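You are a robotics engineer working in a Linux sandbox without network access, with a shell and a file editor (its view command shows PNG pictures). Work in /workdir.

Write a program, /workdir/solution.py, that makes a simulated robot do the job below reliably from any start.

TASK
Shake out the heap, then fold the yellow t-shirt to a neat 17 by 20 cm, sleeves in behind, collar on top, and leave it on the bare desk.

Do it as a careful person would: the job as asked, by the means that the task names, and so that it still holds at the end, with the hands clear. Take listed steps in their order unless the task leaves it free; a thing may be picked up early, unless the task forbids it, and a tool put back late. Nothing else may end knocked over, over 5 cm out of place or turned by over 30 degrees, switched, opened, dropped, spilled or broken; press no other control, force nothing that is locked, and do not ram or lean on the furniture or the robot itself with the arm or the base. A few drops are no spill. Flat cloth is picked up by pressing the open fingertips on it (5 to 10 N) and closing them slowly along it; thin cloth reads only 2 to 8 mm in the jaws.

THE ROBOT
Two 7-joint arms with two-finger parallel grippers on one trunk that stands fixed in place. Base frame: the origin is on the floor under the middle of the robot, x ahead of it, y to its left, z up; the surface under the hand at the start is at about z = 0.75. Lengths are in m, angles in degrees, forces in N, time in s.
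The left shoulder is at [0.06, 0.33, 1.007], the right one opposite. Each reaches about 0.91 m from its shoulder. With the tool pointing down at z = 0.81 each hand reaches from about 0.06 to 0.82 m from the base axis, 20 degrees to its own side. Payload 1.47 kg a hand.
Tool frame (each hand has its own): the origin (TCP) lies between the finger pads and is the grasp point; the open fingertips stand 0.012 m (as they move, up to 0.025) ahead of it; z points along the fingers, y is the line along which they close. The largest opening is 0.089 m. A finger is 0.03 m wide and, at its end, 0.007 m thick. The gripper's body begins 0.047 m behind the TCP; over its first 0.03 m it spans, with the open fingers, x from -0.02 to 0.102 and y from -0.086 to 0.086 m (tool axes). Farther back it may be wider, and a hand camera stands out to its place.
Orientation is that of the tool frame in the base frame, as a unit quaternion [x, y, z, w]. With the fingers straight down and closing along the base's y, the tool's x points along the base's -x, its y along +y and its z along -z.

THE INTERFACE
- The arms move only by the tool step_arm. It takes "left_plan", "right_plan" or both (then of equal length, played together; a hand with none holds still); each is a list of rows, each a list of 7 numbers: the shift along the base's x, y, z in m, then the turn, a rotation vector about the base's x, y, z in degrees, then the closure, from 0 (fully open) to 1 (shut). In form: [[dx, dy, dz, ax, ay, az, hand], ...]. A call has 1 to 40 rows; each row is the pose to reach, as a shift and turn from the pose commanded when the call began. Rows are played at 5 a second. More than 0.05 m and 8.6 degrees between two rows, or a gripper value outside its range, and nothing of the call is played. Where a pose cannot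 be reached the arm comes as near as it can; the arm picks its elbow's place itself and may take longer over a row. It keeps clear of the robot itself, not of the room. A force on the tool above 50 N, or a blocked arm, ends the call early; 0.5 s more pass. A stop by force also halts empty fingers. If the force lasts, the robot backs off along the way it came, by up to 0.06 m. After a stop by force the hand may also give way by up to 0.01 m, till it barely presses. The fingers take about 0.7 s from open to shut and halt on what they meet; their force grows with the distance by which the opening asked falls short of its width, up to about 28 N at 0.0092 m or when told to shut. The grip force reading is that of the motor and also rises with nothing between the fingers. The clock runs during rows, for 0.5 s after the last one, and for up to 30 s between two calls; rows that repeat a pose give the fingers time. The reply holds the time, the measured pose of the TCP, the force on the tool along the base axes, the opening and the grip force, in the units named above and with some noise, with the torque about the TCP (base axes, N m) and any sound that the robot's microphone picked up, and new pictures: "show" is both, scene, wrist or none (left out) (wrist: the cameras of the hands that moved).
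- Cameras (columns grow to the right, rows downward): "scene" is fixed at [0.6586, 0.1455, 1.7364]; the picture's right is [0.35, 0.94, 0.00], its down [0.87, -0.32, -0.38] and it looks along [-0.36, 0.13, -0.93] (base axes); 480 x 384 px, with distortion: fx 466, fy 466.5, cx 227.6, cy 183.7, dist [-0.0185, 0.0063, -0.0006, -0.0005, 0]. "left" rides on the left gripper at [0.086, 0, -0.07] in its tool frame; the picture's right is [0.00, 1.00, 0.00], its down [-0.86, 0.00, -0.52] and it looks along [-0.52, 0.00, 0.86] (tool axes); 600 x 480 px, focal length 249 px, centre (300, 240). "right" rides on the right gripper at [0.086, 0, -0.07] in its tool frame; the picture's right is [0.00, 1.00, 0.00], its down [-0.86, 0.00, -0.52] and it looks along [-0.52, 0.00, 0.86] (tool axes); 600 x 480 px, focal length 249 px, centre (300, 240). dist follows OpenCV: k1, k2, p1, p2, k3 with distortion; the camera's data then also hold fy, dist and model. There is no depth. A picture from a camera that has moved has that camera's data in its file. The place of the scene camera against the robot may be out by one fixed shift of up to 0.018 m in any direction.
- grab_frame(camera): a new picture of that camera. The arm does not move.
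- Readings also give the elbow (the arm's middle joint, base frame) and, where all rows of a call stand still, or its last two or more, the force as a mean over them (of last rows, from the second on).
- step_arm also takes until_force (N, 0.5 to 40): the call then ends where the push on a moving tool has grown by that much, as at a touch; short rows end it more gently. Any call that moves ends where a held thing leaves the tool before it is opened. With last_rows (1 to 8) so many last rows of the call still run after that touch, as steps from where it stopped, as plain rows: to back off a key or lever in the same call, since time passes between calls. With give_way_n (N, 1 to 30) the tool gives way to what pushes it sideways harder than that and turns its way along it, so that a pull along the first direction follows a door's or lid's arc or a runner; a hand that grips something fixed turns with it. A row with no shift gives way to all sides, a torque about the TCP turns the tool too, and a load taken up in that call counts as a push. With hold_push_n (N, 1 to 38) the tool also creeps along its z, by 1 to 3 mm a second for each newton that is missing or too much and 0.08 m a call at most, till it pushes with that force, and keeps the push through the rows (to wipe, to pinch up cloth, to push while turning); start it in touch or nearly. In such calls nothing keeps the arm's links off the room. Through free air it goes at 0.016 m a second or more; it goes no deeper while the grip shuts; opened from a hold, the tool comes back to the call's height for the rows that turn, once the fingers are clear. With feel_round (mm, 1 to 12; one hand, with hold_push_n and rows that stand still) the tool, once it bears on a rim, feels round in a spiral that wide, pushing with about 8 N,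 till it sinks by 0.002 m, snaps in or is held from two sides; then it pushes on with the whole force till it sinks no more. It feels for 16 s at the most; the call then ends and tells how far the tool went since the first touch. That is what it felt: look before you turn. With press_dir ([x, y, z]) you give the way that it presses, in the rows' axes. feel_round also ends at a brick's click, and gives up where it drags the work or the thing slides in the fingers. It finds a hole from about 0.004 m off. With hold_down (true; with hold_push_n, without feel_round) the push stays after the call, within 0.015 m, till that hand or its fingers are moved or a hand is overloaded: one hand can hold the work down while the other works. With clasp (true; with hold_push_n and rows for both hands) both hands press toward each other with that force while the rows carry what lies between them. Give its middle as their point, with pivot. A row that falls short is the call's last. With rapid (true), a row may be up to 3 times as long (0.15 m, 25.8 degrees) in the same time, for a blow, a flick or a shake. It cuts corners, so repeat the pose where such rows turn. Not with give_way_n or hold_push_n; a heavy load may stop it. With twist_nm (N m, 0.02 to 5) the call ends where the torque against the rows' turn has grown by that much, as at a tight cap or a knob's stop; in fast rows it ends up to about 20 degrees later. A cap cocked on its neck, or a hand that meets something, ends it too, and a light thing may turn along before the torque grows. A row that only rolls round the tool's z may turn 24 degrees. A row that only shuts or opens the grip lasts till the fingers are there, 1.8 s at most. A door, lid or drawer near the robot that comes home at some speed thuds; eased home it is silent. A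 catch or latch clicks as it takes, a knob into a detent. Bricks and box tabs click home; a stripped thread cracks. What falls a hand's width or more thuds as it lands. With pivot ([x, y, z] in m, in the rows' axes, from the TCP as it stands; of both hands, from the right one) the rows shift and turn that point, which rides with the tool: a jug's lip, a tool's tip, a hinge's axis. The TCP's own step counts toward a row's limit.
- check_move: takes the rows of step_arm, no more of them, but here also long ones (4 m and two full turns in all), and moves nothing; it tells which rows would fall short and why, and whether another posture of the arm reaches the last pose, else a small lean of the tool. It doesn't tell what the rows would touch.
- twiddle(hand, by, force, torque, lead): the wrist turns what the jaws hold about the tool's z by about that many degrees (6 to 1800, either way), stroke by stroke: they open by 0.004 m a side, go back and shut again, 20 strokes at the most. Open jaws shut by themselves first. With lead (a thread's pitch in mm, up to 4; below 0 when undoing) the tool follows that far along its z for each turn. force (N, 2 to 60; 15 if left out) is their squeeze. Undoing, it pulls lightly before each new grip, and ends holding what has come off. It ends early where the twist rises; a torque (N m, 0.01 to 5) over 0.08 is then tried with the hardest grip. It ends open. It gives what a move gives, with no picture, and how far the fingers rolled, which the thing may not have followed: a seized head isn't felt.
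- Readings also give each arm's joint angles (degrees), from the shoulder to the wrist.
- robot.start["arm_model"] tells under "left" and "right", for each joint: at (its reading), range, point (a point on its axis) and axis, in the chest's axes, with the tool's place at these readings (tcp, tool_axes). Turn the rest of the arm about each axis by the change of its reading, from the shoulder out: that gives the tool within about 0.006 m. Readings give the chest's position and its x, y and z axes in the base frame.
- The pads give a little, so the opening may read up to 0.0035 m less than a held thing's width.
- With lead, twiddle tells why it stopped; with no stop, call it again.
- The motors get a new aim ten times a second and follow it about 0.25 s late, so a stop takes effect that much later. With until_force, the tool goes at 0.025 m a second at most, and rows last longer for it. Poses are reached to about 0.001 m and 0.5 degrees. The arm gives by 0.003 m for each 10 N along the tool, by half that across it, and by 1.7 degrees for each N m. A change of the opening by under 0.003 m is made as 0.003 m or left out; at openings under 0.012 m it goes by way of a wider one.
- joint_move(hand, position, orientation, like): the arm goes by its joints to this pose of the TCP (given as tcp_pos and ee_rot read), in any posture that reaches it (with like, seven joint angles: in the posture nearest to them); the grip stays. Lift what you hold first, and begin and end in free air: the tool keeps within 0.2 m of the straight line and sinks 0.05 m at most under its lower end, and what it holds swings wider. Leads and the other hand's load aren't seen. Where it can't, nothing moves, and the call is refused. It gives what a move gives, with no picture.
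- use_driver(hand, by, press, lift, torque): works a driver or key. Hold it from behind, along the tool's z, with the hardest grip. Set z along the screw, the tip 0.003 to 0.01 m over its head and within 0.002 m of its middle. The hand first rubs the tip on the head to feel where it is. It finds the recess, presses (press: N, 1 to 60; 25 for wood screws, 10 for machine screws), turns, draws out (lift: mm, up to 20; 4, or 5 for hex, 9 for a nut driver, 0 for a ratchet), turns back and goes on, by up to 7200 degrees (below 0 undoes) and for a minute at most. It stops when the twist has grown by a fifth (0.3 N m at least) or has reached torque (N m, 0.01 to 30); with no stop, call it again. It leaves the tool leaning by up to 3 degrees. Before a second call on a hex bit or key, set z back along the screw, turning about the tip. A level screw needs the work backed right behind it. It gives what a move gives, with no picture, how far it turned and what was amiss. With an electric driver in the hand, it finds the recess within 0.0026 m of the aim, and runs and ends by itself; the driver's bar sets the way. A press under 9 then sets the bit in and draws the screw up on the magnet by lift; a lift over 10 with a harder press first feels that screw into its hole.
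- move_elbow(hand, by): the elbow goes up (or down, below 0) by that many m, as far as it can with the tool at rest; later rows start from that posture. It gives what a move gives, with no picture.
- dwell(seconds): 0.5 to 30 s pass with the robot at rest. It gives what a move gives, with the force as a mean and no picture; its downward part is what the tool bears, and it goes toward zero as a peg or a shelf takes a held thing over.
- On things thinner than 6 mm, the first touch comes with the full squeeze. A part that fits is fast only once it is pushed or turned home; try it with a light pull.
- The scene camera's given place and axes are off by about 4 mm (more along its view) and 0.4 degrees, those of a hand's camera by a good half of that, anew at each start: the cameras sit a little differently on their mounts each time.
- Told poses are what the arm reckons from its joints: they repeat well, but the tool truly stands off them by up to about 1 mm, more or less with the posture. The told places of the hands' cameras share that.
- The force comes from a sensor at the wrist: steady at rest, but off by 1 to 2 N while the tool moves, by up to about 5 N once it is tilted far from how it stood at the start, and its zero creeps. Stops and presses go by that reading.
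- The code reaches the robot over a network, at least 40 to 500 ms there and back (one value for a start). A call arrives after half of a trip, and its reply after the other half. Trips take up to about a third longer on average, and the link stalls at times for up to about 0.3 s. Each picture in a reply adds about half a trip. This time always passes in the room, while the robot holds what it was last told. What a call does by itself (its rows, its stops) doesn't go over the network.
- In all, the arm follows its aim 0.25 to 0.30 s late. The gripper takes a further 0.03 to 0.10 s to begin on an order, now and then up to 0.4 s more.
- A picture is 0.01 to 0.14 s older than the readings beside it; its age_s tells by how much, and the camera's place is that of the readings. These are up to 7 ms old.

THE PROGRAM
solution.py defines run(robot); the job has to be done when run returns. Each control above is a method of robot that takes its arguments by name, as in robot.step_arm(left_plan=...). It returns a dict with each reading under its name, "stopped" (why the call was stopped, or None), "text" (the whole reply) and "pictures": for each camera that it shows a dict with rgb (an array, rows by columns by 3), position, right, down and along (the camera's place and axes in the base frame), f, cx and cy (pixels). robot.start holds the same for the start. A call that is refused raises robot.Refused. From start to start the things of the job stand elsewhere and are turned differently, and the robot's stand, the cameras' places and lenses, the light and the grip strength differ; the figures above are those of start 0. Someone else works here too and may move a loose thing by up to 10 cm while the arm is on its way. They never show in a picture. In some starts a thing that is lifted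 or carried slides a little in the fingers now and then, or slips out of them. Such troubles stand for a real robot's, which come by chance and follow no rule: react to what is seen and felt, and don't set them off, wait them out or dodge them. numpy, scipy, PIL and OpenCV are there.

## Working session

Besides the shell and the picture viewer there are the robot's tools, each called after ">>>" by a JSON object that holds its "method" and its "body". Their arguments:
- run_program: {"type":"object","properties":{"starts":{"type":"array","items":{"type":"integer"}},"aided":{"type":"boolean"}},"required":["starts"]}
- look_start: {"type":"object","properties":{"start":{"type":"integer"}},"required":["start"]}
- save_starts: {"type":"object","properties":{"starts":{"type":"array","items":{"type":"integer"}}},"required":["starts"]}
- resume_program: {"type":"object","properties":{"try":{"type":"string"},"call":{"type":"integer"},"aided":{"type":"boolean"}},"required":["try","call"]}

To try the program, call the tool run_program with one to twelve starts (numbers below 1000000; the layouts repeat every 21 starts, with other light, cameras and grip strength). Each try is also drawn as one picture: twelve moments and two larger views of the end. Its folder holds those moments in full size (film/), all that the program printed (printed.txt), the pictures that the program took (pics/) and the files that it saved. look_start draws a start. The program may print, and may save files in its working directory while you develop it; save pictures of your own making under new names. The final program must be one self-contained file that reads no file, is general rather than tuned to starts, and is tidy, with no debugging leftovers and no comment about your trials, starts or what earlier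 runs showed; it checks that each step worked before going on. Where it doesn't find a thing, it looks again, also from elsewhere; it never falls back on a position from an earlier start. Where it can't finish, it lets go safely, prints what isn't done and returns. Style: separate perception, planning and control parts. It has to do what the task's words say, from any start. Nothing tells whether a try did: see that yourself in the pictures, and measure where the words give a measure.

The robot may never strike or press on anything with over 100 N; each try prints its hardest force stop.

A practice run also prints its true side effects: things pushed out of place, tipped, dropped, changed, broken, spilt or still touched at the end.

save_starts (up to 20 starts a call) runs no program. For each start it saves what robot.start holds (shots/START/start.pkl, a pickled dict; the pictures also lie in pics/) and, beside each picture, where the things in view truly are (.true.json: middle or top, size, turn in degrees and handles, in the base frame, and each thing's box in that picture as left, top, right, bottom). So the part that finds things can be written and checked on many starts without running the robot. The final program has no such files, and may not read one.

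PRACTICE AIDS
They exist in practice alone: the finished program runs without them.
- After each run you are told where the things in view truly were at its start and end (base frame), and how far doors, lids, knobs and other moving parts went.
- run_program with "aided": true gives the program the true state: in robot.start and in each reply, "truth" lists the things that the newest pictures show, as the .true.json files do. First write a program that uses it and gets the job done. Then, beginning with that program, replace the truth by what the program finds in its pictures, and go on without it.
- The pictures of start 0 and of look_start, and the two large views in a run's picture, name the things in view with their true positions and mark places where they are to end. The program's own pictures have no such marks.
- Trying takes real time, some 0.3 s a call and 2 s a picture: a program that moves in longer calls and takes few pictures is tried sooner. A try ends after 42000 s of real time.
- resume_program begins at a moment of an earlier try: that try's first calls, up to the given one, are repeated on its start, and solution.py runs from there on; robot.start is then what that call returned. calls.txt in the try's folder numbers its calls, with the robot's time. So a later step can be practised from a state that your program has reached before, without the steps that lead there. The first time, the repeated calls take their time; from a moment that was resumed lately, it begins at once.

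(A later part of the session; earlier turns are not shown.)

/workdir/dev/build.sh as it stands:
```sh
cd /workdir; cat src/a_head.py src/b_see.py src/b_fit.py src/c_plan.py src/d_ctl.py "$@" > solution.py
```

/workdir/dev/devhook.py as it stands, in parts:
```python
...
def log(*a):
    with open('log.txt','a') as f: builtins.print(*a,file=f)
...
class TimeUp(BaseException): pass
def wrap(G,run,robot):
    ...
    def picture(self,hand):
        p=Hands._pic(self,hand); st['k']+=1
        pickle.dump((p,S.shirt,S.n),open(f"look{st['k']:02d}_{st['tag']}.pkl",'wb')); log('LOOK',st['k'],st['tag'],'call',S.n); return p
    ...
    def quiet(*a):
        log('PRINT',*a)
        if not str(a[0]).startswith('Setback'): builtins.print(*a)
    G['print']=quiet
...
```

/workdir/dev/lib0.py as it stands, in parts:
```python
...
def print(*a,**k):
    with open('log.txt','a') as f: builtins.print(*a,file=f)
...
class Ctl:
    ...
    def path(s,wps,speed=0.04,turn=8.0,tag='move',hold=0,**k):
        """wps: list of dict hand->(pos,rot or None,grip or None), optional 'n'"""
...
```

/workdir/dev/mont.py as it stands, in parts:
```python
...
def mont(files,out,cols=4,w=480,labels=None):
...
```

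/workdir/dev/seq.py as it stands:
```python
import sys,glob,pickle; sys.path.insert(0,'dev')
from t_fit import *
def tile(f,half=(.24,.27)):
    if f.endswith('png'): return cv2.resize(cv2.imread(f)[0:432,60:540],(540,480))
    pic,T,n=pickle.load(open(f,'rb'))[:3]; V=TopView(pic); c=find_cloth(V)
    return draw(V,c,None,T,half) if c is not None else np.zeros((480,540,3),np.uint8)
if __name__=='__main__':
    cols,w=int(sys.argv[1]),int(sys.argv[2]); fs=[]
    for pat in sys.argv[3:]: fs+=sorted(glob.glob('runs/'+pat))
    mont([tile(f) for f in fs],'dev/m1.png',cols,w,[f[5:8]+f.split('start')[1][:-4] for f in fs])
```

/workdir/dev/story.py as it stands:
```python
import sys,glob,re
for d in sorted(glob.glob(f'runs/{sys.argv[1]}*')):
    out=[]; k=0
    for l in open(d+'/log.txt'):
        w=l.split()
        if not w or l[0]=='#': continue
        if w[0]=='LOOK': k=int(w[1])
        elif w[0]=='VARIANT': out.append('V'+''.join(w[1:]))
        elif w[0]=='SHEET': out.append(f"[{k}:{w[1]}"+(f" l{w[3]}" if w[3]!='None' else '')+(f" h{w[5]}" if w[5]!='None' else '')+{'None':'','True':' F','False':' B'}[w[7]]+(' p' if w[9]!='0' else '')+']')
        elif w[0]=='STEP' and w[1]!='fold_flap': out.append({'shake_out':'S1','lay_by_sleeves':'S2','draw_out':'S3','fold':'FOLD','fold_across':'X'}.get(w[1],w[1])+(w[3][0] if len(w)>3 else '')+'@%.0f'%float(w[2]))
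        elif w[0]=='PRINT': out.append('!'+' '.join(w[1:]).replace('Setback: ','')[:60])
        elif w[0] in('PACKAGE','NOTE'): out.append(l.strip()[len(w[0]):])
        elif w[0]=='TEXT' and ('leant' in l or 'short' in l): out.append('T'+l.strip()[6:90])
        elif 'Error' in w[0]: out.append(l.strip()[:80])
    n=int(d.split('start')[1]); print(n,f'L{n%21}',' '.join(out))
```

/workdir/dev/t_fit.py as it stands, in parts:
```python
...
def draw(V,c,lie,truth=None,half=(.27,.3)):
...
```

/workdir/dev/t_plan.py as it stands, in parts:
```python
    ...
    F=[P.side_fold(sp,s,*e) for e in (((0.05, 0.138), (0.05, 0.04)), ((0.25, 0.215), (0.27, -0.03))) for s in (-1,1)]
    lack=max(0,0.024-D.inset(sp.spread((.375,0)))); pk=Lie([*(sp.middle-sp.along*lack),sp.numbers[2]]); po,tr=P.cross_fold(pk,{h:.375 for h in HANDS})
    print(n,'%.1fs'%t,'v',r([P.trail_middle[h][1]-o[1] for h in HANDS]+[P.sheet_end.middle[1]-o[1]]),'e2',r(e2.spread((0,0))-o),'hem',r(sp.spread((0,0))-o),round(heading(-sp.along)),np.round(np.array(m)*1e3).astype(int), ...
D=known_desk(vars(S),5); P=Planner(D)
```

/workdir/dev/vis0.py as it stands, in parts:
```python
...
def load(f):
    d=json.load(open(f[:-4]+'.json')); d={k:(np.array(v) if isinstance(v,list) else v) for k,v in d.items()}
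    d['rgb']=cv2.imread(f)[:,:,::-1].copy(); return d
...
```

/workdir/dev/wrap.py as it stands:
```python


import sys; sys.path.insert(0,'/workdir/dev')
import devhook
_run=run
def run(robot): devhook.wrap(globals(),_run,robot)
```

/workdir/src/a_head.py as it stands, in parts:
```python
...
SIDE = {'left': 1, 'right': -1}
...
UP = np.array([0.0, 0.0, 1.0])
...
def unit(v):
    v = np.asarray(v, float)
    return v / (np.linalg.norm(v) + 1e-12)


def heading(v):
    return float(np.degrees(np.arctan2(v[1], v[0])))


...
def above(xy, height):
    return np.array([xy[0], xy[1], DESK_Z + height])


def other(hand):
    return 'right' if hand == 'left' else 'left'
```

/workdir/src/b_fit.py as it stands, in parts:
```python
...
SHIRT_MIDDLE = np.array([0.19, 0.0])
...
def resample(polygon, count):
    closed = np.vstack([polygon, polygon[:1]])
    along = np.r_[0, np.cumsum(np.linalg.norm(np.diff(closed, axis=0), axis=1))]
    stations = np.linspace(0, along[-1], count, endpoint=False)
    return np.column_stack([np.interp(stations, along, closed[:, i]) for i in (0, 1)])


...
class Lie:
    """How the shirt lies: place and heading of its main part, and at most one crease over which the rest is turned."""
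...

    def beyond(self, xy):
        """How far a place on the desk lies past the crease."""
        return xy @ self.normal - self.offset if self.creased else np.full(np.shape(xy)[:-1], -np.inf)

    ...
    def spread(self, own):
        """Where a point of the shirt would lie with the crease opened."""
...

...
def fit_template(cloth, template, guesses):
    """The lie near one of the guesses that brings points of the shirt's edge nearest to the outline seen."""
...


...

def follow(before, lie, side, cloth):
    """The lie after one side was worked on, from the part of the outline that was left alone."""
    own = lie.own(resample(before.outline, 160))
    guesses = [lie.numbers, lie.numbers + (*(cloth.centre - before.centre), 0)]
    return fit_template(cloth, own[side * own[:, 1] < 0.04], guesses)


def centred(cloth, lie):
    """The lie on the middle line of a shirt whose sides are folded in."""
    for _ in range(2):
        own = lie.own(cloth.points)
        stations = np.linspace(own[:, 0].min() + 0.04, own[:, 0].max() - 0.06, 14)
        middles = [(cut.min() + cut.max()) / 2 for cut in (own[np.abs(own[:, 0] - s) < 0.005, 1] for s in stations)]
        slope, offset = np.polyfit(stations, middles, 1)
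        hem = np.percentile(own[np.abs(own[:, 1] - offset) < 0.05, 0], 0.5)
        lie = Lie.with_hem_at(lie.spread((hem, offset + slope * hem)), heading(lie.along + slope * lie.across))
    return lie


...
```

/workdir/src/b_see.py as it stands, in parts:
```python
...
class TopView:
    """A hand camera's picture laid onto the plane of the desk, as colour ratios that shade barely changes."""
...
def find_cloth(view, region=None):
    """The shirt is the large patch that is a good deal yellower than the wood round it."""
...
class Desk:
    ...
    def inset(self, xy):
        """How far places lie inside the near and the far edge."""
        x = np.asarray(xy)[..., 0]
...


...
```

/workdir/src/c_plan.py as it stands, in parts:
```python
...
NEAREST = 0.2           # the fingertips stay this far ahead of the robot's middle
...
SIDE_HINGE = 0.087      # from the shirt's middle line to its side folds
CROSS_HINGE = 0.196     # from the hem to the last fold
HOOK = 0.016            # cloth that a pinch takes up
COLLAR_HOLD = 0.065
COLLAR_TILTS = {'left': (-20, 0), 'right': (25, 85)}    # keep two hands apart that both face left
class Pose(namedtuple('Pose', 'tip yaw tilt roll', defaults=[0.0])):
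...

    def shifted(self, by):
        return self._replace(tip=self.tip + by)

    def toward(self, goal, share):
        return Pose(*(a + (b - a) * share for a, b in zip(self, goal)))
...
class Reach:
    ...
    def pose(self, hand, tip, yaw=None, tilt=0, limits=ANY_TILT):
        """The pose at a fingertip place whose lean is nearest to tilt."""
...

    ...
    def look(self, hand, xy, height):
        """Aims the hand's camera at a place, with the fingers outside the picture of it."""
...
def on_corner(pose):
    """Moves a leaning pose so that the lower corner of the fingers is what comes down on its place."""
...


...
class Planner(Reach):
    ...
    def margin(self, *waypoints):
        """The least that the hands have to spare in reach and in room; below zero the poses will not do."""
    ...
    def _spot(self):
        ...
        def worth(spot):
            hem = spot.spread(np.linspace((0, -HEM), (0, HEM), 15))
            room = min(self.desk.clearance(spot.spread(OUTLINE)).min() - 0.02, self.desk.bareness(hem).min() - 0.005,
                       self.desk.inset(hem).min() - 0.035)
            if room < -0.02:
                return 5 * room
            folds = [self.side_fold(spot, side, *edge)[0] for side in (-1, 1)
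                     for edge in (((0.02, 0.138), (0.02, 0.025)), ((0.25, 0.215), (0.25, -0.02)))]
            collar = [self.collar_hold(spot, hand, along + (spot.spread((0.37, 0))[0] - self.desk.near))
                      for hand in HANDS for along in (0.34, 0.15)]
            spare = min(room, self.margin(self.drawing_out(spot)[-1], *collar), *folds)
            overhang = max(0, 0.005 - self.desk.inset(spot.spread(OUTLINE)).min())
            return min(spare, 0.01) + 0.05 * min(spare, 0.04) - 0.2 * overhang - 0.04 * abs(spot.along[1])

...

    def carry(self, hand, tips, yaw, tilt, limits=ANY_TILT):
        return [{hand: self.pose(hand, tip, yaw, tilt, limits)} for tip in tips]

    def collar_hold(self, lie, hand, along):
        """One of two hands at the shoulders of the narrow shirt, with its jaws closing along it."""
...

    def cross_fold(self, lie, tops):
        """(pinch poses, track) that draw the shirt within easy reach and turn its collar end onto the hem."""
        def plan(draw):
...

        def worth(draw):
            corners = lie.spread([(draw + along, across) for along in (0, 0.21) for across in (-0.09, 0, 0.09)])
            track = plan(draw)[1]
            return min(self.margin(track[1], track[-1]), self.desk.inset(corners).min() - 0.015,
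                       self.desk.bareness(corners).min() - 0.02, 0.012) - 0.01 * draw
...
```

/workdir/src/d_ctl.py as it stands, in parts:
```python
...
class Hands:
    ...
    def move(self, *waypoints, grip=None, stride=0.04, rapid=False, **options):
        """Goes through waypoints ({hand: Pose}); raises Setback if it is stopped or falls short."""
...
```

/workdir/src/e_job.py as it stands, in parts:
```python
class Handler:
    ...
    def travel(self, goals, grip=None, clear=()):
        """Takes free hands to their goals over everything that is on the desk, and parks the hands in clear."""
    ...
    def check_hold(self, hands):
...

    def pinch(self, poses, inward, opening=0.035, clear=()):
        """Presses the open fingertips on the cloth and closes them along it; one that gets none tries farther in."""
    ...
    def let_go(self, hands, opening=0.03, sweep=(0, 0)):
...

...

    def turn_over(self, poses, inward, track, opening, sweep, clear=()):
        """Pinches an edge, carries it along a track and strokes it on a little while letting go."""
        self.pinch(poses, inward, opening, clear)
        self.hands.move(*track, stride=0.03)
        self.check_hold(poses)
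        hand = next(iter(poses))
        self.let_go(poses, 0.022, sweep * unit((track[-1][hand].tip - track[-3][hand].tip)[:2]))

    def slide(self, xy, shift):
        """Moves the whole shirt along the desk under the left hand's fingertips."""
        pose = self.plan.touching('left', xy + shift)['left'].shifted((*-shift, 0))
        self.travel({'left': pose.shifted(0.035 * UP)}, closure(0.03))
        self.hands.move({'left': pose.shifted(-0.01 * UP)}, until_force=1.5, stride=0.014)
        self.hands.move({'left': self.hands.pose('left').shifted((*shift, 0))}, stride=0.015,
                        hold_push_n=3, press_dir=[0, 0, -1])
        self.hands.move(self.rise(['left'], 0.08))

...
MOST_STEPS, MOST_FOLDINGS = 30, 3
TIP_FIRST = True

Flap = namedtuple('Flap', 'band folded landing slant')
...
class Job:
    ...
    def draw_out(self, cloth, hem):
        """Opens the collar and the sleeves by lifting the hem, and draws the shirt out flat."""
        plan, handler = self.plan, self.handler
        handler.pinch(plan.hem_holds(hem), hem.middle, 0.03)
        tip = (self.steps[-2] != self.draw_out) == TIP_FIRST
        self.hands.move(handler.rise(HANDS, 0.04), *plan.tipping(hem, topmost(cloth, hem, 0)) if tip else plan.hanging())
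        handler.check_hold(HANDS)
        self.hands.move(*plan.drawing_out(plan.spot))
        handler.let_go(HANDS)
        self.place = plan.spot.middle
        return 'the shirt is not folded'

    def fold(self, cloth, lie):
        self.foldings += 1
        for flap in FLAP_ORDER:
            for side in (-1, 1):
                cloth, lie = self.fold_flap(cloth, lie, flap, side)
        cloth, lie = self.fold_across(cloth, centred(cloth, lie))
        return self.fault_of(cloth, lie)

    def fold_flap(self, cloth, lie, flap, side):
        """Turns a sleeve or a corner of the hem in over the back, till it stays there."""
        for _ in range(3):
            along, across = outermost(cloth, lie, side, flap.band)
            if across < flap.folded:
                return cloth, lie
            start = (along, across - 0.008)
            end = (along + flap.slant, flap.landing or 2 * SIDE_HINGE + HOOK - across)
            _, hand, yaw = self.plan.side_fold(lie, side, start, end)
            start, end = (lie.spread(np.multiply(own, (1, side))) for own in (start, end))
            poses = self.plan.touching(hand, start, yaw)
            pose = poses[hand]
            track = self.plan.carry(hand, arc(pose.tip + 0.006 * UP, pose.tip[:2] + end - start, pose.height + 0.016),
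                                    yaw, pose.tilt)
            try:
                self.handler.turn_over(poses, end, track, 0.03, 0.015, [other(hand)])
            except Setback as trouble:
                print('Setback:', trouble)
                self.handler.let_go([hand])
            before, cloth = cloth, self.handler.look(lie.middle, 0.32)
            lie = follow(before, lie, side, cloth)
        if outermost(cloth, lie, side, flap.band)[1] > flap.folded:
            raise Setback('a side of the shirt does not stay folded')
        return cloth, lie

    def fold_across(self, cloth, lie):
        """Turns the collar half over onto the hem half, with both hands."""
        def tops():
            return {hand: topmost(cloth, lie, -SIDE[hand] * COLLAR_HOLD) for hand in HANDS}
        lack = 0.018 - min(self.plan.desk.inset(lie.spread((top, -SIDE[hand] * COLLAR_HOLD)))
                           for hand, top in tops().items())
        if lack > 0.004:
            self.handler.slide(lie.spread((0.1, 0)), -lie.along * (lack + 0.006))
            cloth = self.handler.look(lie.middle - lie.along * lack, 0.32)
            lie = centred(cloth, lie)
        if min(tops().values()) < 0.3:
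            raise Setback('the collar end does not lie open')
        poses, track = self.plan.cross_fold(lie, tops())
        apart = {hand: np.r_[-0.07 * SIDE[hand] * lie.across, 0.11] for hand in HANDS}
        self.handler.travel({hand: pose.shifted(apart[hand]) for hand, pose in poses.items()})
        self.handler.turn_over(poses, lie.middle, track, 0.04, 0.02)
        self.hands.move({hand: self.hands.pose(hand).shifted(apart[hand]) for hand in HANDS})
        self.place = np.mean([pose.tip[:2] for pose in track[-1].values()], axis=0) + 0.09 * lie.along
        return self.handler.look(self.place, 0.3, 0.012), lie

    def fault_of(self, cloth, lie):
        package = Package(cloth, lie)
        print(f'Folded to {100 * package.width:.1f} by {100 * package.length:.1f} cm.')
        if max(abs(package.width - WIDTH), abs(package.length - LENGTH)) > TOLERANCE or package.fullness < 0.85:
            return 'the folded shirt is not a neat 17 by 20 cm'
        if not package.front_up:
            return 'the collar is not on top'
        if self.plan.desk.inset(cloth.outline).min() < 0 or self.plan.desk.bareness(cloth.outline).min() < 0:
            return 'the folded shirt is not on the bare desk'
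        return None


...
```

View /workdir/dev/m1.png

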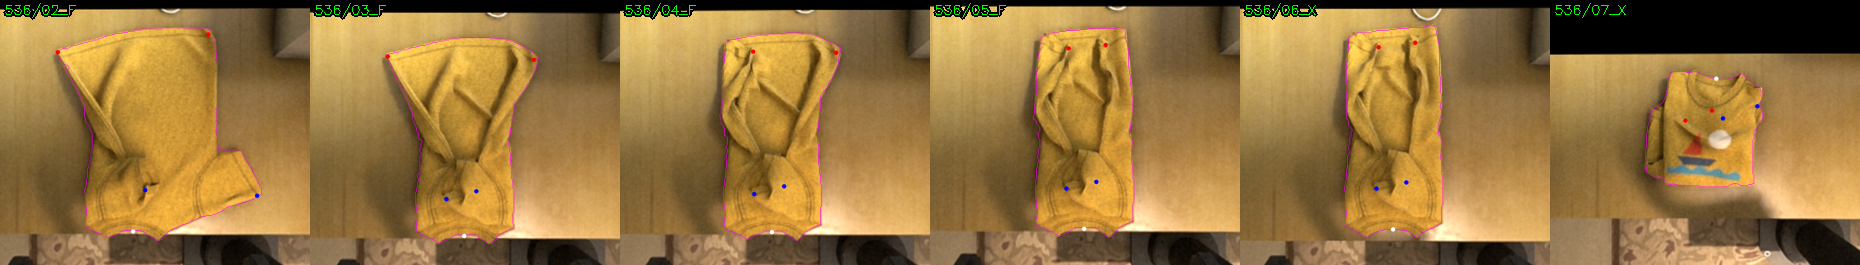

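```bash
cd /workdir; cat > dev/fin.py <<'E'
"""enlarged final looks: python3 dev/fin.py run width [starts]"""
import sys,glob,pickle; sys.path.insert(0,'dev')
from seq import *
ims=[];L=[]
for run in sys.argv[1].split(','):
  for d in sorted(glob.glob(f'runs/{run}*')):
    if len(sys.argv)>3 and d.split('start')[1] not in sys.argv[3].split(','): continue
    t=open(d+'/log.txt').read()
    import re
    for m in re.finditer(r'LOOK (\d+) \S+ call \d+\n(?:(?:#|NOTE|   TEXT).*\n)*PACKAGE',t):
        f=glob.glob(d+'/look%02d*'%int(m[1]))[0]; pic,T,n=pickle.load(open(f,'rb')); V=TopView(pic,.012); c=find_cloth(V)
        ims.append(cv2.resize(draw(V,c,None,T,(.135,.135)),None,fx=2,fy=2,interpolation=cv2.INTER_CUBIC)); L.append(d[5:8]+' '+d.split('start')[1]+'/'+m[1])
w=int(sys.argv[2]); mont(ims,'dev/m1.png',min(len(ims),1900//w),w,L)
E
python3 dev/fin.py 020 540; python3 - <<'E'
import cv2,glob,numpy as np
a=cv2.imread('/workdir/dev/m1.png'); f=cv2.imread('/workdir/runs/020_start536/film.png'); print(f.shape)
h=f.shape[0]; b=f[int(h*.55):]; b=cv2.resize(b,None,fx=a.shape[0]/b.shape[0],fy=a.shape[0]/b.shape[0]); cv2.imwrite('/workdir/dev/m1.png',np.hstack([a,b[:a.shape[0]]]))
E
```

```text
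(1000, 1280, 3)
```

View /workdir/dev/m1.png

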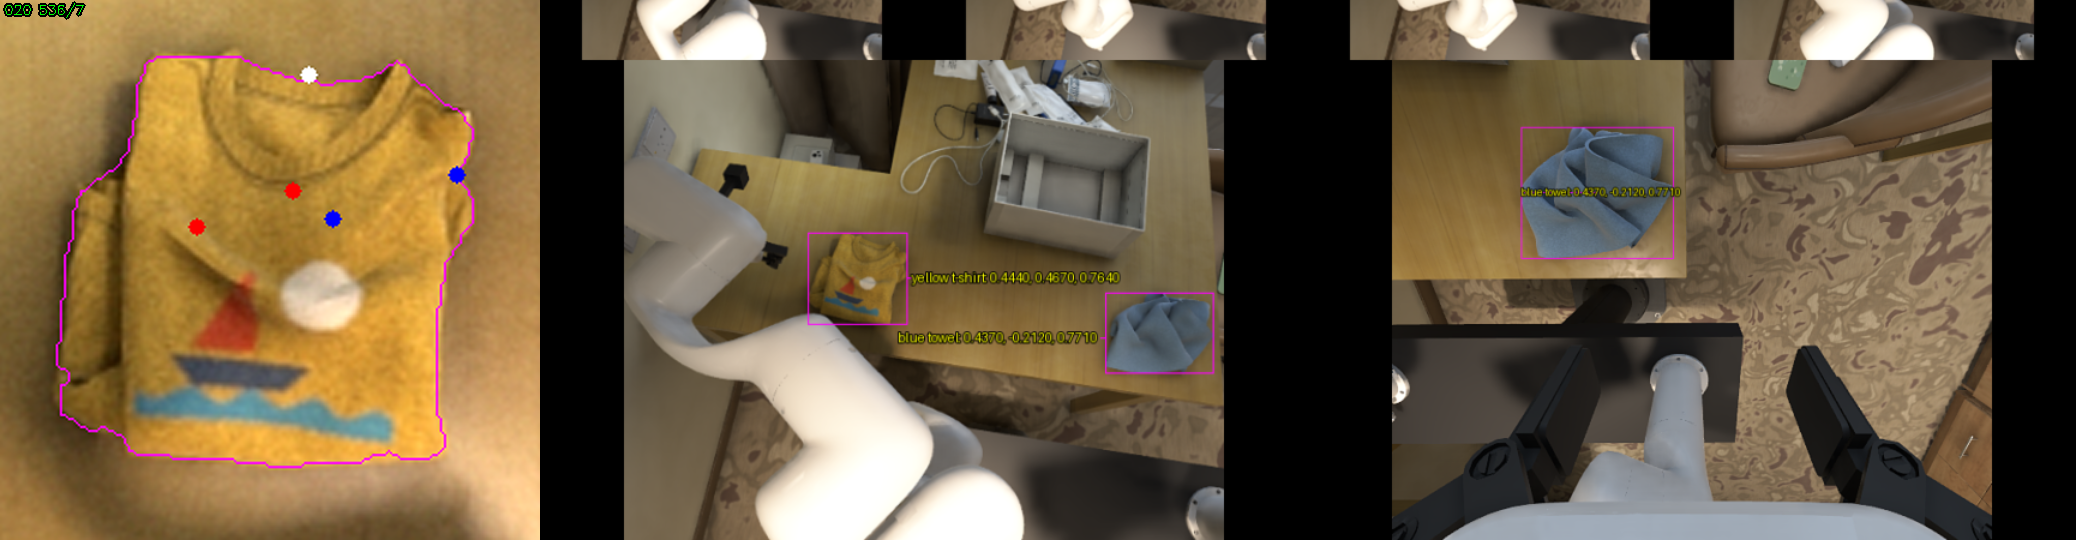

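```bash
cd /workdir; cat > dev/ed.py <<'E'
def sub(p,*pairs):
    p='/workdir/'+p; s=open(p).read()
    for a,b in zip(pairs[::2],pairs[1::2]):
        assert s.count(a)==1,(p,a,s.count(a))
        s=s.replace(a,b)
    open(p,'w').write(s)
def between(p,a,b,new):
    p='/workdir/'+p; s=open(p).read(); i=s.index(a); j=s.index(b,i) if b else len(s); open(p,'w').write(s[:i]+new+s[j:])
E
PYTHONPATH=dev python3 - <<'E'
from ed import *
between('src/c_plan.py','    def carry(self',None,'''    def carry(self, hand, tips, yaw, tilt):
        return [{hand: self.pose(hand, tip, yaw, tilt)} for tip in tips]

    def at_shoulders(self, lie, along, height=0.002, skew=0.0):
        """Both hands over the narrow shirt, their jaws closing along it; skew is how far the left one is ahead."""
        tips = {hand: above(lie.spread((along + SIDE[hand] * skew / 2, -SIDE[hand] * COLLAR_HOLD)), height)
                for hand in HANDS}
        return {hand: on_corner(self.pose(hand, tip, heading(-lie.across), 0, COLLAR_TILTS[hand]))
                for hand, tip in tips.items()}

    def collar_raising(self, drawn, hold):
        """Lifts the collar end till the shirt has come to the lie drawn, and stands it over the middle."""
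        slack = np.clip(NEAREST + 0.025 - drawn.spread((hold, 0))[0], 0.085, 0.13)
        return [self.at_shoulders(drawn, hold - slack, 0.035 + 1.1 * slack), self.at_shoulders(drawn, 0.2, 0.15)]

    def collar_laying(self, lie, hold):
        landing = COLLAR_REACH - hold
        return [self.at_shoulders(lie, landing + short, height) for short, height in LAYING]

    def drawn(self, lie, hold):
        """The lie to which the shirt has to be drawn for both hands to reach its hem."""
        def worth(drawn):
            corners = drawn.spread([(along, across) for along in (-0.01, 0.2) for across in (-0.09, 0, 0.09)])
            return min(self.margin(self.collar_raising(drawn, hold)[0], self.collar_laying(drawn, hold + 0.02)[-1]),
                       self.desk.inset(corners).min() - 0.015, self.desk.bareness(corners).min() - 0.01, 0.012)
        return max((lie.shifted(draw * lie.along) for draw in np.arange(0, 0.2, 0.01)), key=worth)
''')
sub('src/c_plan.py',"CROSS_HINGE = 0.196     # from the hem to the last fold\n","COLLAR_REACH = 0.41     # a hold's distance from the hem before the last fold plus that after it\nLAYING = ((0.07, 0.09), (0, 0.03))\n",
"""            collar = [self.collar_hold(spot, hand, along + (spot.spread((0.37, 0))[0] - self.desk.near))
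                      for hand in HANDS for along in (0.34, 0.15)]""","""            collar = [self.at_shoulders(spot, along + (spot.spread((0.37, 0))[0] - self.desk.near))
                      for along in (0.33, 0.17)]""")
sub('src/b_fit.py','    def beyond(self, xy):','''    def shifted(self, by):
        return Lie([*(self.middle + by), self.numbers[2]])

    def beyond(self, xy):''')
between('src/b_fit.py','def follow(','def centred','''def follow(before, lie, cloth, kept, expected):
    """The lie after a move, from the part of the outline that kept its shape."""
    own = lie.own(resample(before.outline, 160))
    return fit_template(cloth, own[kept(*own.T)], [expected.shifted(step * expected.along).numbers
                                                   for step in (-0.03, 0, 0.03)])


''')
sub('src/e_job.py',"lie = follow(before, lie, side, cloth)","lie = follow(before, lie, cloth, lambda _, across: side * across < 0.04, lie)")
between('src/e_job.py','    def turn_over(','    def slide(','''    def lay_over(self, track, sweep):
        """Carries a held edge along a track and strokes it on a little while letting go."""
        self.hands.move(*track, stride=0.03)
        hands = list(track[0])
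        self.check_hold(hands)
        self.let_go(hands, 0.022, sweep * unit((track[-1][hands[0]].tip - track[0][hands[0]].tip)[:2]))

''')
sub('src/e_job.py',"                self.handler.turn_over(poses, end, track, 0.03, 0.015, [other(hand)])\n","                self.handler.pinch(poses, end, 0.03, [other(hand)])\n                self.handler.lay_over(track, 0.015)\n")
between('src/e_job.py','        poses, track = self.plan.cross_fold','    def fault_of','''        plan, handler = self.plan, self.handler
        hold = np.mean(list(tops().values())) - COLLAR_DEPTH
        poses = plan.at_shoulders(lie, hold, skew=tops()['left'] - tops()['right'])
        apart = {hand: np.r_[-0.07 * SIDE[hand] * lie.across, 0.11] for hand in HANDS}
        handler.travel({hand: pose.shifted(apart[hand]) for hand, pose in poses.items()})
        handler.pinch(poses, lie.middle, 0.04)
        drawn = plan.drawn(lie, hold)
        self.hands.move({hand: pose.shifted(0.015 * UP) for hand, pose in poses.items()},
                        *plan.collar_raising(drawn, hold), stride=0.03)
        handler.check_hold(HANDS)
        hem_half = find_cloth(TopView(self.hands.picture('left'), 0.006), plan.desk.surround)
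        if hem_half is not None:
            seen = follow(cloth, lie, hem_half, lambda along, _: along < 0.11, drawn)
            print('NOTE drawn', (drawn.own(seen.spread((0, 0))) * 1e3).round(), round(heading(drawn.own(drawn.middle + seen.along) - SHIRT_MIDDLE)), round(seen.error * 1e3, 1))
            drawn = seen if seen.error < 0.008 else drawn
        handler.lay_over(plan.collar_laying(drawn, hold), 0.02)
        self.hands.move({hand: self.hands.pose(hand).shifted(apart[hand]) for hand in HANDS})
        self.place = drawn.spread((0.1, 0))
        return handler.look(self.place, 0.3, 0.012), drawn

''')
sub('src/e_job.py','TIP_FIRST = True','TIP_FIRST = True\nCOLLAR_DEPTH = 0.02')
sub('dev/devhook.py',"        log('PRINT',*a)\n        if not str(a[0]).startswith('Setback')","        if str(a[0]).startswith('NOTE'): return log(*a)\n        log('PRINT',*a)\n        if not str(a[0]).startswith('Setback')")
sub('dev/t_plan.py',"po,tr=P.cross_fold(pk,{h:.375 for h in HANDS})","dr=P.drawn(pk,.355); po=P.at_shoulders(pk,.355); tr=P.collar_raising(dr,.355)+P.collar_laying(dr,.355)","r(5.8e-2+(tr[1]['left'].tip-po['left'].tip)[:2]@sp.along)","r((dr.middle-pk.middle)@sp.along)")
E
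cat > dev/variants.py <<'E'
LIMIT=300
def setup(G,n,run):
    G['MOST_FOLDINGS']=1; F=G['Flap']; S=G['SLEEVE']
    G['TIP_FIRST']=(n//21)%2==0
    return run
def resumed(G,job,run):
    def go():
        c=job.handler.look(job.plan.spot.middle,.32); l=G['centred'](c,G['Lie']([*c.centre,job.plan.spot.numbers[2]]))
        job.fault_of(*job.fold_across(c,l))
    job.run=go
E
sh dev/build.sh src/e_job.py dev/wrap.py; python3 dev/t_plan.py | grep -o "^[0-9]* \|draw.*" | tr '\n' ' '; grep -n "LOOK" runs/020_start536/log.txt | tail -3; sed -n 168,176p runs/020_start536/calls.txt
```

```text
0  draw 16 17 -2 25 0 25 1  draw 0 19 0 25 0 25 3  draw 9 15 0 25 0 25 5  draw 15 10 0 25 0 35 7  draw 14 8 0 25 0 32 8  draw 12 12 0 25 0 25 10  draw 15 11 0 25 0 27 11  draw 17 5 0 25 0 47 13  draw 15 10 0 25 0 35 14  draw 5 19 0 25 0 25 15  draw 5 9 0 25 0 27 17  draw 12 12 0 25 0 32 18  draw 6 36 0 25 0 25 50:LOOK 5 F call 38
59:LOOK 6 X call 44
76:LOOK 7 X call 60
168 371.2 s step_arm
169 372.4 s step_arm
170 374.0 s step_arm
171 376.5 s step_arm
172 376.8 s grab_frame
173 382.0 s step_arm
174 384.4 s step_arm
175 386.4 s step_arm
176 388.5 s step_arm
```

```bash
cd /workdir; PYTHONPATH=dev python3 - <<'E'
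from ed import *
sub('src/c_plan.py',"""        def worth(drawn):
            corners""","""        def worth(draw):
            drawn = lie.shifted(draw * lie.along)
            corners""","""            return min(self.margin(self.collar_raising(drawn, hold)[0], self.collar_laying(drawn, hold + 0.02)[-1]),
                       self.desk.inset(corners).min() - 0.015, self.desk.bareness(corners).min() - 0.01, 0.012)
        return max((lie.shifted(draw * lie.along) for draw in np.arange(0, 0.2, 0.01)), key=worth)
""","""            spare = self.margin(self.collar_raising(drawn, hold)[0], self.collar_laying(drawn, hold + 0.02)[-1])
            return min(spare, self.desk.inset(corners).min() - 0.015, self.desk.bareness(corners).min() - 0.01,
                       0.012) - 0.05 * draw
        return lie.shifted(max(np.arange(0, 0.2, 0.01), key=worth) * lie.along)
""")
E
sh dev/build.sh src/e_job.py dev/wrap.py; python3 dev/t_plan.py | grep -o "^[0-9]* \|draw.*" | tr '\n' ' '
```

```text
0  draw 10 8 0 25 0 32 1  draw 0 19 0 25 0 25 3  draw 9 15 0 25 0 25 5  draw 14 6 0 25 0 37 7  draw 14 8 0 25 0 32 8  draw 10 12 -2 25 0 25 10  draw 15 11 0 25 0 27 11  draw 16 3 0 25 0 50 13  draw 15 10 0 25 0 35 14  draw 4 19 0 25 0 25 15  draw 5 9 0 25 0 27 17  draw 12 12 0 25 0 32 18  draw 3 10 0 25 0 25 
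```

>>> {"method": "resume_program", "body": {"try": "020_start536", "call": 171, "aided": true}}

```text
start 536: the program ran to its end; ended at 435 s after 30 calls; force stops 0; side effects: none; picture: runs/021_start536/film.png
truly, at the start (base frame, m): bare desk top [0.515, 0.294, 0.75], turned -90.0 degrees; yellow t-shirt middle [0.434, 0.712, 0.784], its own corners (two of the hem, then the upper outer ends) [[0.35, 0.654, 0.753], [0.439, 0.677, 0.751], [0.52, 0.663, 0.754], [0.374, 0.794, 0.751]], the middle of its top edge [0.513, 0.778, 0.761], 23% lying open; white box middle [0.713, 0.05, 0.825], turned -93.0 degrees; blue towel middle [0.437, -0.212, 0.771], its own corners [[0.443, -0.167, 0.753], [0.511, -0.279, 0.753], [0.442, -0.33, 0.758], [0.334, -0.127, 0.754]], 29% lying open
truly, at the end (base frame, m): bare desk top [0.515, 0.294, 0.75], turned -90.0 degrees; yellow t-shirt middle [0.435, 0.461, 0.763], its own corners (two of the hem, then the upper outer ends) [[0.511, 0.497, 0.765], [0.527, 0.433, 0.768], [0.467, 0.488, 0.755], [0.434, 0.433, 0.761]], the middle of its top edge [0.47, 0.448, 0.779], 29% lying open; blue towel middle [0.437, -0.212, 0.771], its own corners [[0.443, -0.167, 0.753], [0.511, -0.279, 0.753], [0.442, -0.33, 0.758], [0.334, -0.127, 0.754]], 29% lying open
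Folded to 20.1 by 19.8 cm.
Done: the shirt lies folded on the desk.
```

```bash
cd /workdir; python3 dev/story.py 021; grep "^#" runs/021_start536/log.txt | cut -c1-250 | sed -n '1p;8,13p'; python3 dev/fin.py 021 480; python3 - <<'E'
import cv2,glob,numpy as np,pickle,sys
sys.path.insert(0,'dev'); from seq import *
a=cv2.imread('/workdir/dev/m1.png'); f=sorted(glob.glob('runs/021*/look*'))[1]; b=pickle.load(open(f,'rb'))[0]['rgb'][:,:,::-1]
cv2.imwrite('/workdir/dev/m1.png',np.hstack([a[:480],b,tile(f,(.24,.24))[:480]]))
E
```

```text
536 L11 V21  edges -81/83 -85/83 -84/84 -82/82 -84/86 -88/88 -89/87 X@381  drawn [-11. -25.] 1 12.4  {'length': 0.198, 'width': 0.201, 'fullness': 0.858, 'front_up': 1.0} !Folded to 20.1 by 19.8 cm. !Done: the shirt lies folded on the desk.
#1 [392] t=379.2 view/travel/move l:[0.3136, 0.4761, 1.092] F[1.1, 0.7, -0.4] w0.0888 g0.0 q[-31, -51, -5, 142, 7, 73, -36] r:[0.3457, -0.3602, 1.1038] F[-0.5, 0.2, 0.4] w0.0888 g0.0 q[13, -47, -12, 134, -9, 82, 4]
#8 [426] t=390.0 fold_across/slide/move l:[0.5873, 0.4501, 0.8561] F[0.6, 0.5, -0.2] w0.03 g0.2 q[-26, 21, 15, 110, -7, 50, 5]
#9 [428] t=392.4 view/travel/move l:[0.3804, 0.4506, 1.0927] F[0.7, 0.9, -0.2] w0.0884 g0.0 q[-30, -42, 2, 138, 12, 66, -31] r:[0.3457, -0.3598, 1.1036] F[-0.6, 0.3, 0.5] w0.0888 g0.1 q[13, -47, -12, 134, -9, 82, 4]
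#10 grab_frame left
#11 [432] t=397.2 fold_across/travel/move l:[0.3332, 0.5847, 0.8862] F[0.4, 0.8, 0.3] w0.0884 g0.0 q[-60, -12, 16, 144, 5, 48, 43] r:[0.3398, 0.3159, 0.8888] F[0.3, -0.5, 0.9] w0.0888 g0.1 q[49, 37, 19, 89, 0, 33, -28]
#12 [433] t=398.9 pinch/travel/move l:[0.3318, 0.5138, 0.801] F[0.6, 0.8, 0.5] w0.0397 g0.0 q[-58, -8, 25, 157, 7, 30, 51] r:[0.34, 0.3861, 0.8037] F[0.3, -0.8, 0.6] w0.0403 g0.1 q[57, 58, 16, 66, -4, 34, -24]
#13 [444] t=401.0 fold_across/pinch/move l:[0.332, 0.5152, 0.7783] F[-0.2, 0.5, 2.6] w0.0397 g0.0 q[-58, -3, 25, 158, 4, 25, 53]
```

View /workdir/dev/m1.png

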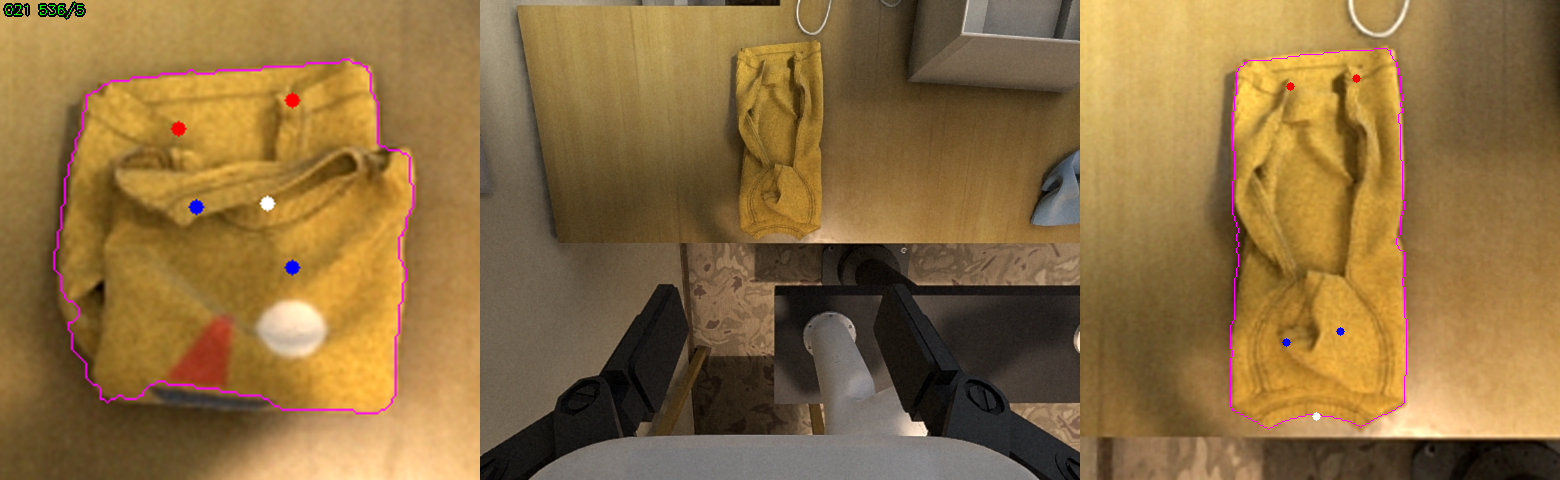

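```bash
cd /workdir; grep "^#\|LOOK" runs/021_start536/log.txt | cut -c1-250 | sed -n '16,34p'; python3 - <<'E'
import cv2,glob,numpy as np,pickle,sys
sys.path.insert(0,'dev'); from seq import *
f=sorted(glob.glob('runs/021*/look*'))[-2]; print(f); b=pickle.load(open(f,'rb'))[0]['rgb'][:,:,::-1]
cv2.imwrite('/workdir/dev/m1.png',np.hstack([b,tile(f,(.24,.24))[:480]]))
E
```

```text
#13 [444] t=401.0 fold_across/pinch/move l:[0.332, 0.5152, 0.7783] F[-0.2, 0.5, 2.6] w0.0397 g0.0 q[-58, -3, 25, 158, 4, 25, 53]
#14 [464] t=403.3 fold_across/pinch/move r:[0.3406, 0.3875, 0.7822] F[-0.1, -0.4, 2.1] w0.0403 g0.0 q[57, 61, 16, 66, -4, 32, -25]
#15 [486] t=405.5 run/fold_across/pinch l:[0.3349, 0.5161, 0.7786] F[1.8, 0.5, 7.9] w0.0128 g1.2 q[-58, -3, 25, 158, 3, 24, 54] r:[0.3415, 0.3888, 0.7828] F[0.9, -1.3, 6.3] w0.0128 g1.1 q[57, 61, 16, 65, -5, 32, -24]
#16 [504] t=407.2 run/fold_across/pinch l:[0.3325, 0.5151, 0.7804] F[0.4, 0.4, 0.5] w0.0 g20.6 q[-58, -4, 25, 158, 4, 25, 53] r:[0.3406, 0.3882, 0.7839] F[0.6, 0.1, 3.3] w0.0044 g15.0 q[57, 61, 16, 65, -4, 32, -25]
#17 [515] t=408.4 pinch/travel/move l:[0.3382, 0.5117, 0.8011] F[0.5, 0.6, 0.6] w0.0399 g0.1 q[-57, -8, 25, 157, 6, 31, 53]
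#18 [533] t=410.6 fold_across/pinch/move l:[0.3384, 0.5132, 0.7782] F[0.0, 0.7, 2.2] w0.0399 g0.1 q[-58, -2, 25, 157, 2, 25, 55]
#19 [555] t=412.6 run/fold_across/pinch l:[0.3406, 0.5137, 0.7788] F[2.3, 0.4, 6.9] w0.0132 g2.7 q[-58, -2, 25, 156, 3, 26, 55]
#20 [569] t=413.8 run/fold_across/pinch l:[0.3388, 0.5122, 0.7809] F[1.1, 0.7, 2.0] w0.0063 g11.4 q[-58, -3, 25, 157, 3, 26, 55]
#21 [605] t=417.2 run/fold_across/move l:[0.3227, 0.5151, 0.9236] F[0.1, 0.0, 0.0] w0.0053 g24.7 q[-54, -28, 18, 150, 10, 58, 47] r:[0.3241, 0.3864, 0.927] F[0.1, 0.1, 0.8] w0.0044 g15.3 q[57, 48, 17, 64, -4, 46, -22]
#22 grab_frame left
LOOK 4 X call 22
#23 [649] t=421.0 fold_across/lay_over/move l:[0.4614, 0.5157, 0.8044] F[0.1, 0.4, 0.6] w0.0053 g24.2 q[-51, 12, 26, 134, -9, 36, 72] r:[0.4617, 0.38, 0.806] F[0.1, 0.1, 1.2] w0.0044 g14.8 q[43, 68, 28, 57, 1, 26, -45]
#24 [668] t=423.0 lay_over/let_go/move l:[0.463, 0.5147, 0.8046] F[0.5, 0.8, 0.2] w0.0221 g0.0 q[-51, 12, 26, 134, -9, 36, 72] r:[0.4617, 0.3801, 0.8064] F[0.2, -0.6, 1.1] w0.0225 g0.0 q[43, 68, 28, 57, 1, 26, -45]
#25 [683] t=424.9 lay_over/let_go/move l:[0.483, 0.515, 0.8752] F[0.2, 0.7, 0.5] w0.0221 g0.0 q[-54, 6, 30, 127, -4, 48, 69] r:[0.4817, 0.3773, 0.8739] F[-0.1, -0.6, 0.9] w0.0225 g0.1 q[36, 64, 36, 62, 4, 22, -50]
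#26 [688] t=427.3 run/fold_across/move l:[0.4824, 0.5844, 0.9836] F[0.3, 0.6, 0.2] w0.0221 g0.2 q[-56, 4, 26, 109, -2, 67, 60] r:[0.4827, 0.3075, 0.9837] F[-0.1, -0.5, 0.9] w0.0225 g0.1 q[22, 44, 42, 81, 8, 26, -51]
#27 [691] t=431.7 view/travel/move l:[0.3166, 0.4498, 1.073] F[0.8, 1.0, -0.3] w0.0888 g0.1 q[-34, -54, 0, 147, 12, 71, -36] r:[0.3452, -0.3602, 1.1036] F[-0.5, 0.5, 0.6] w0.0888 g0.1 q[-17, -46, 6, 134, 7, 82, -13]
#28 grab_frame left
LOOK 5 X call 28
#29 [693] t=433.9 run/travel/park_left l:[0.3467, 0.6008, 1.1039] F[0.9, 1.0, 0.0] w0.0888 g0.0 q[-62, -22, 11, 118, 12, 78, -53]
runs/021_start536/look04_X.pkl
```

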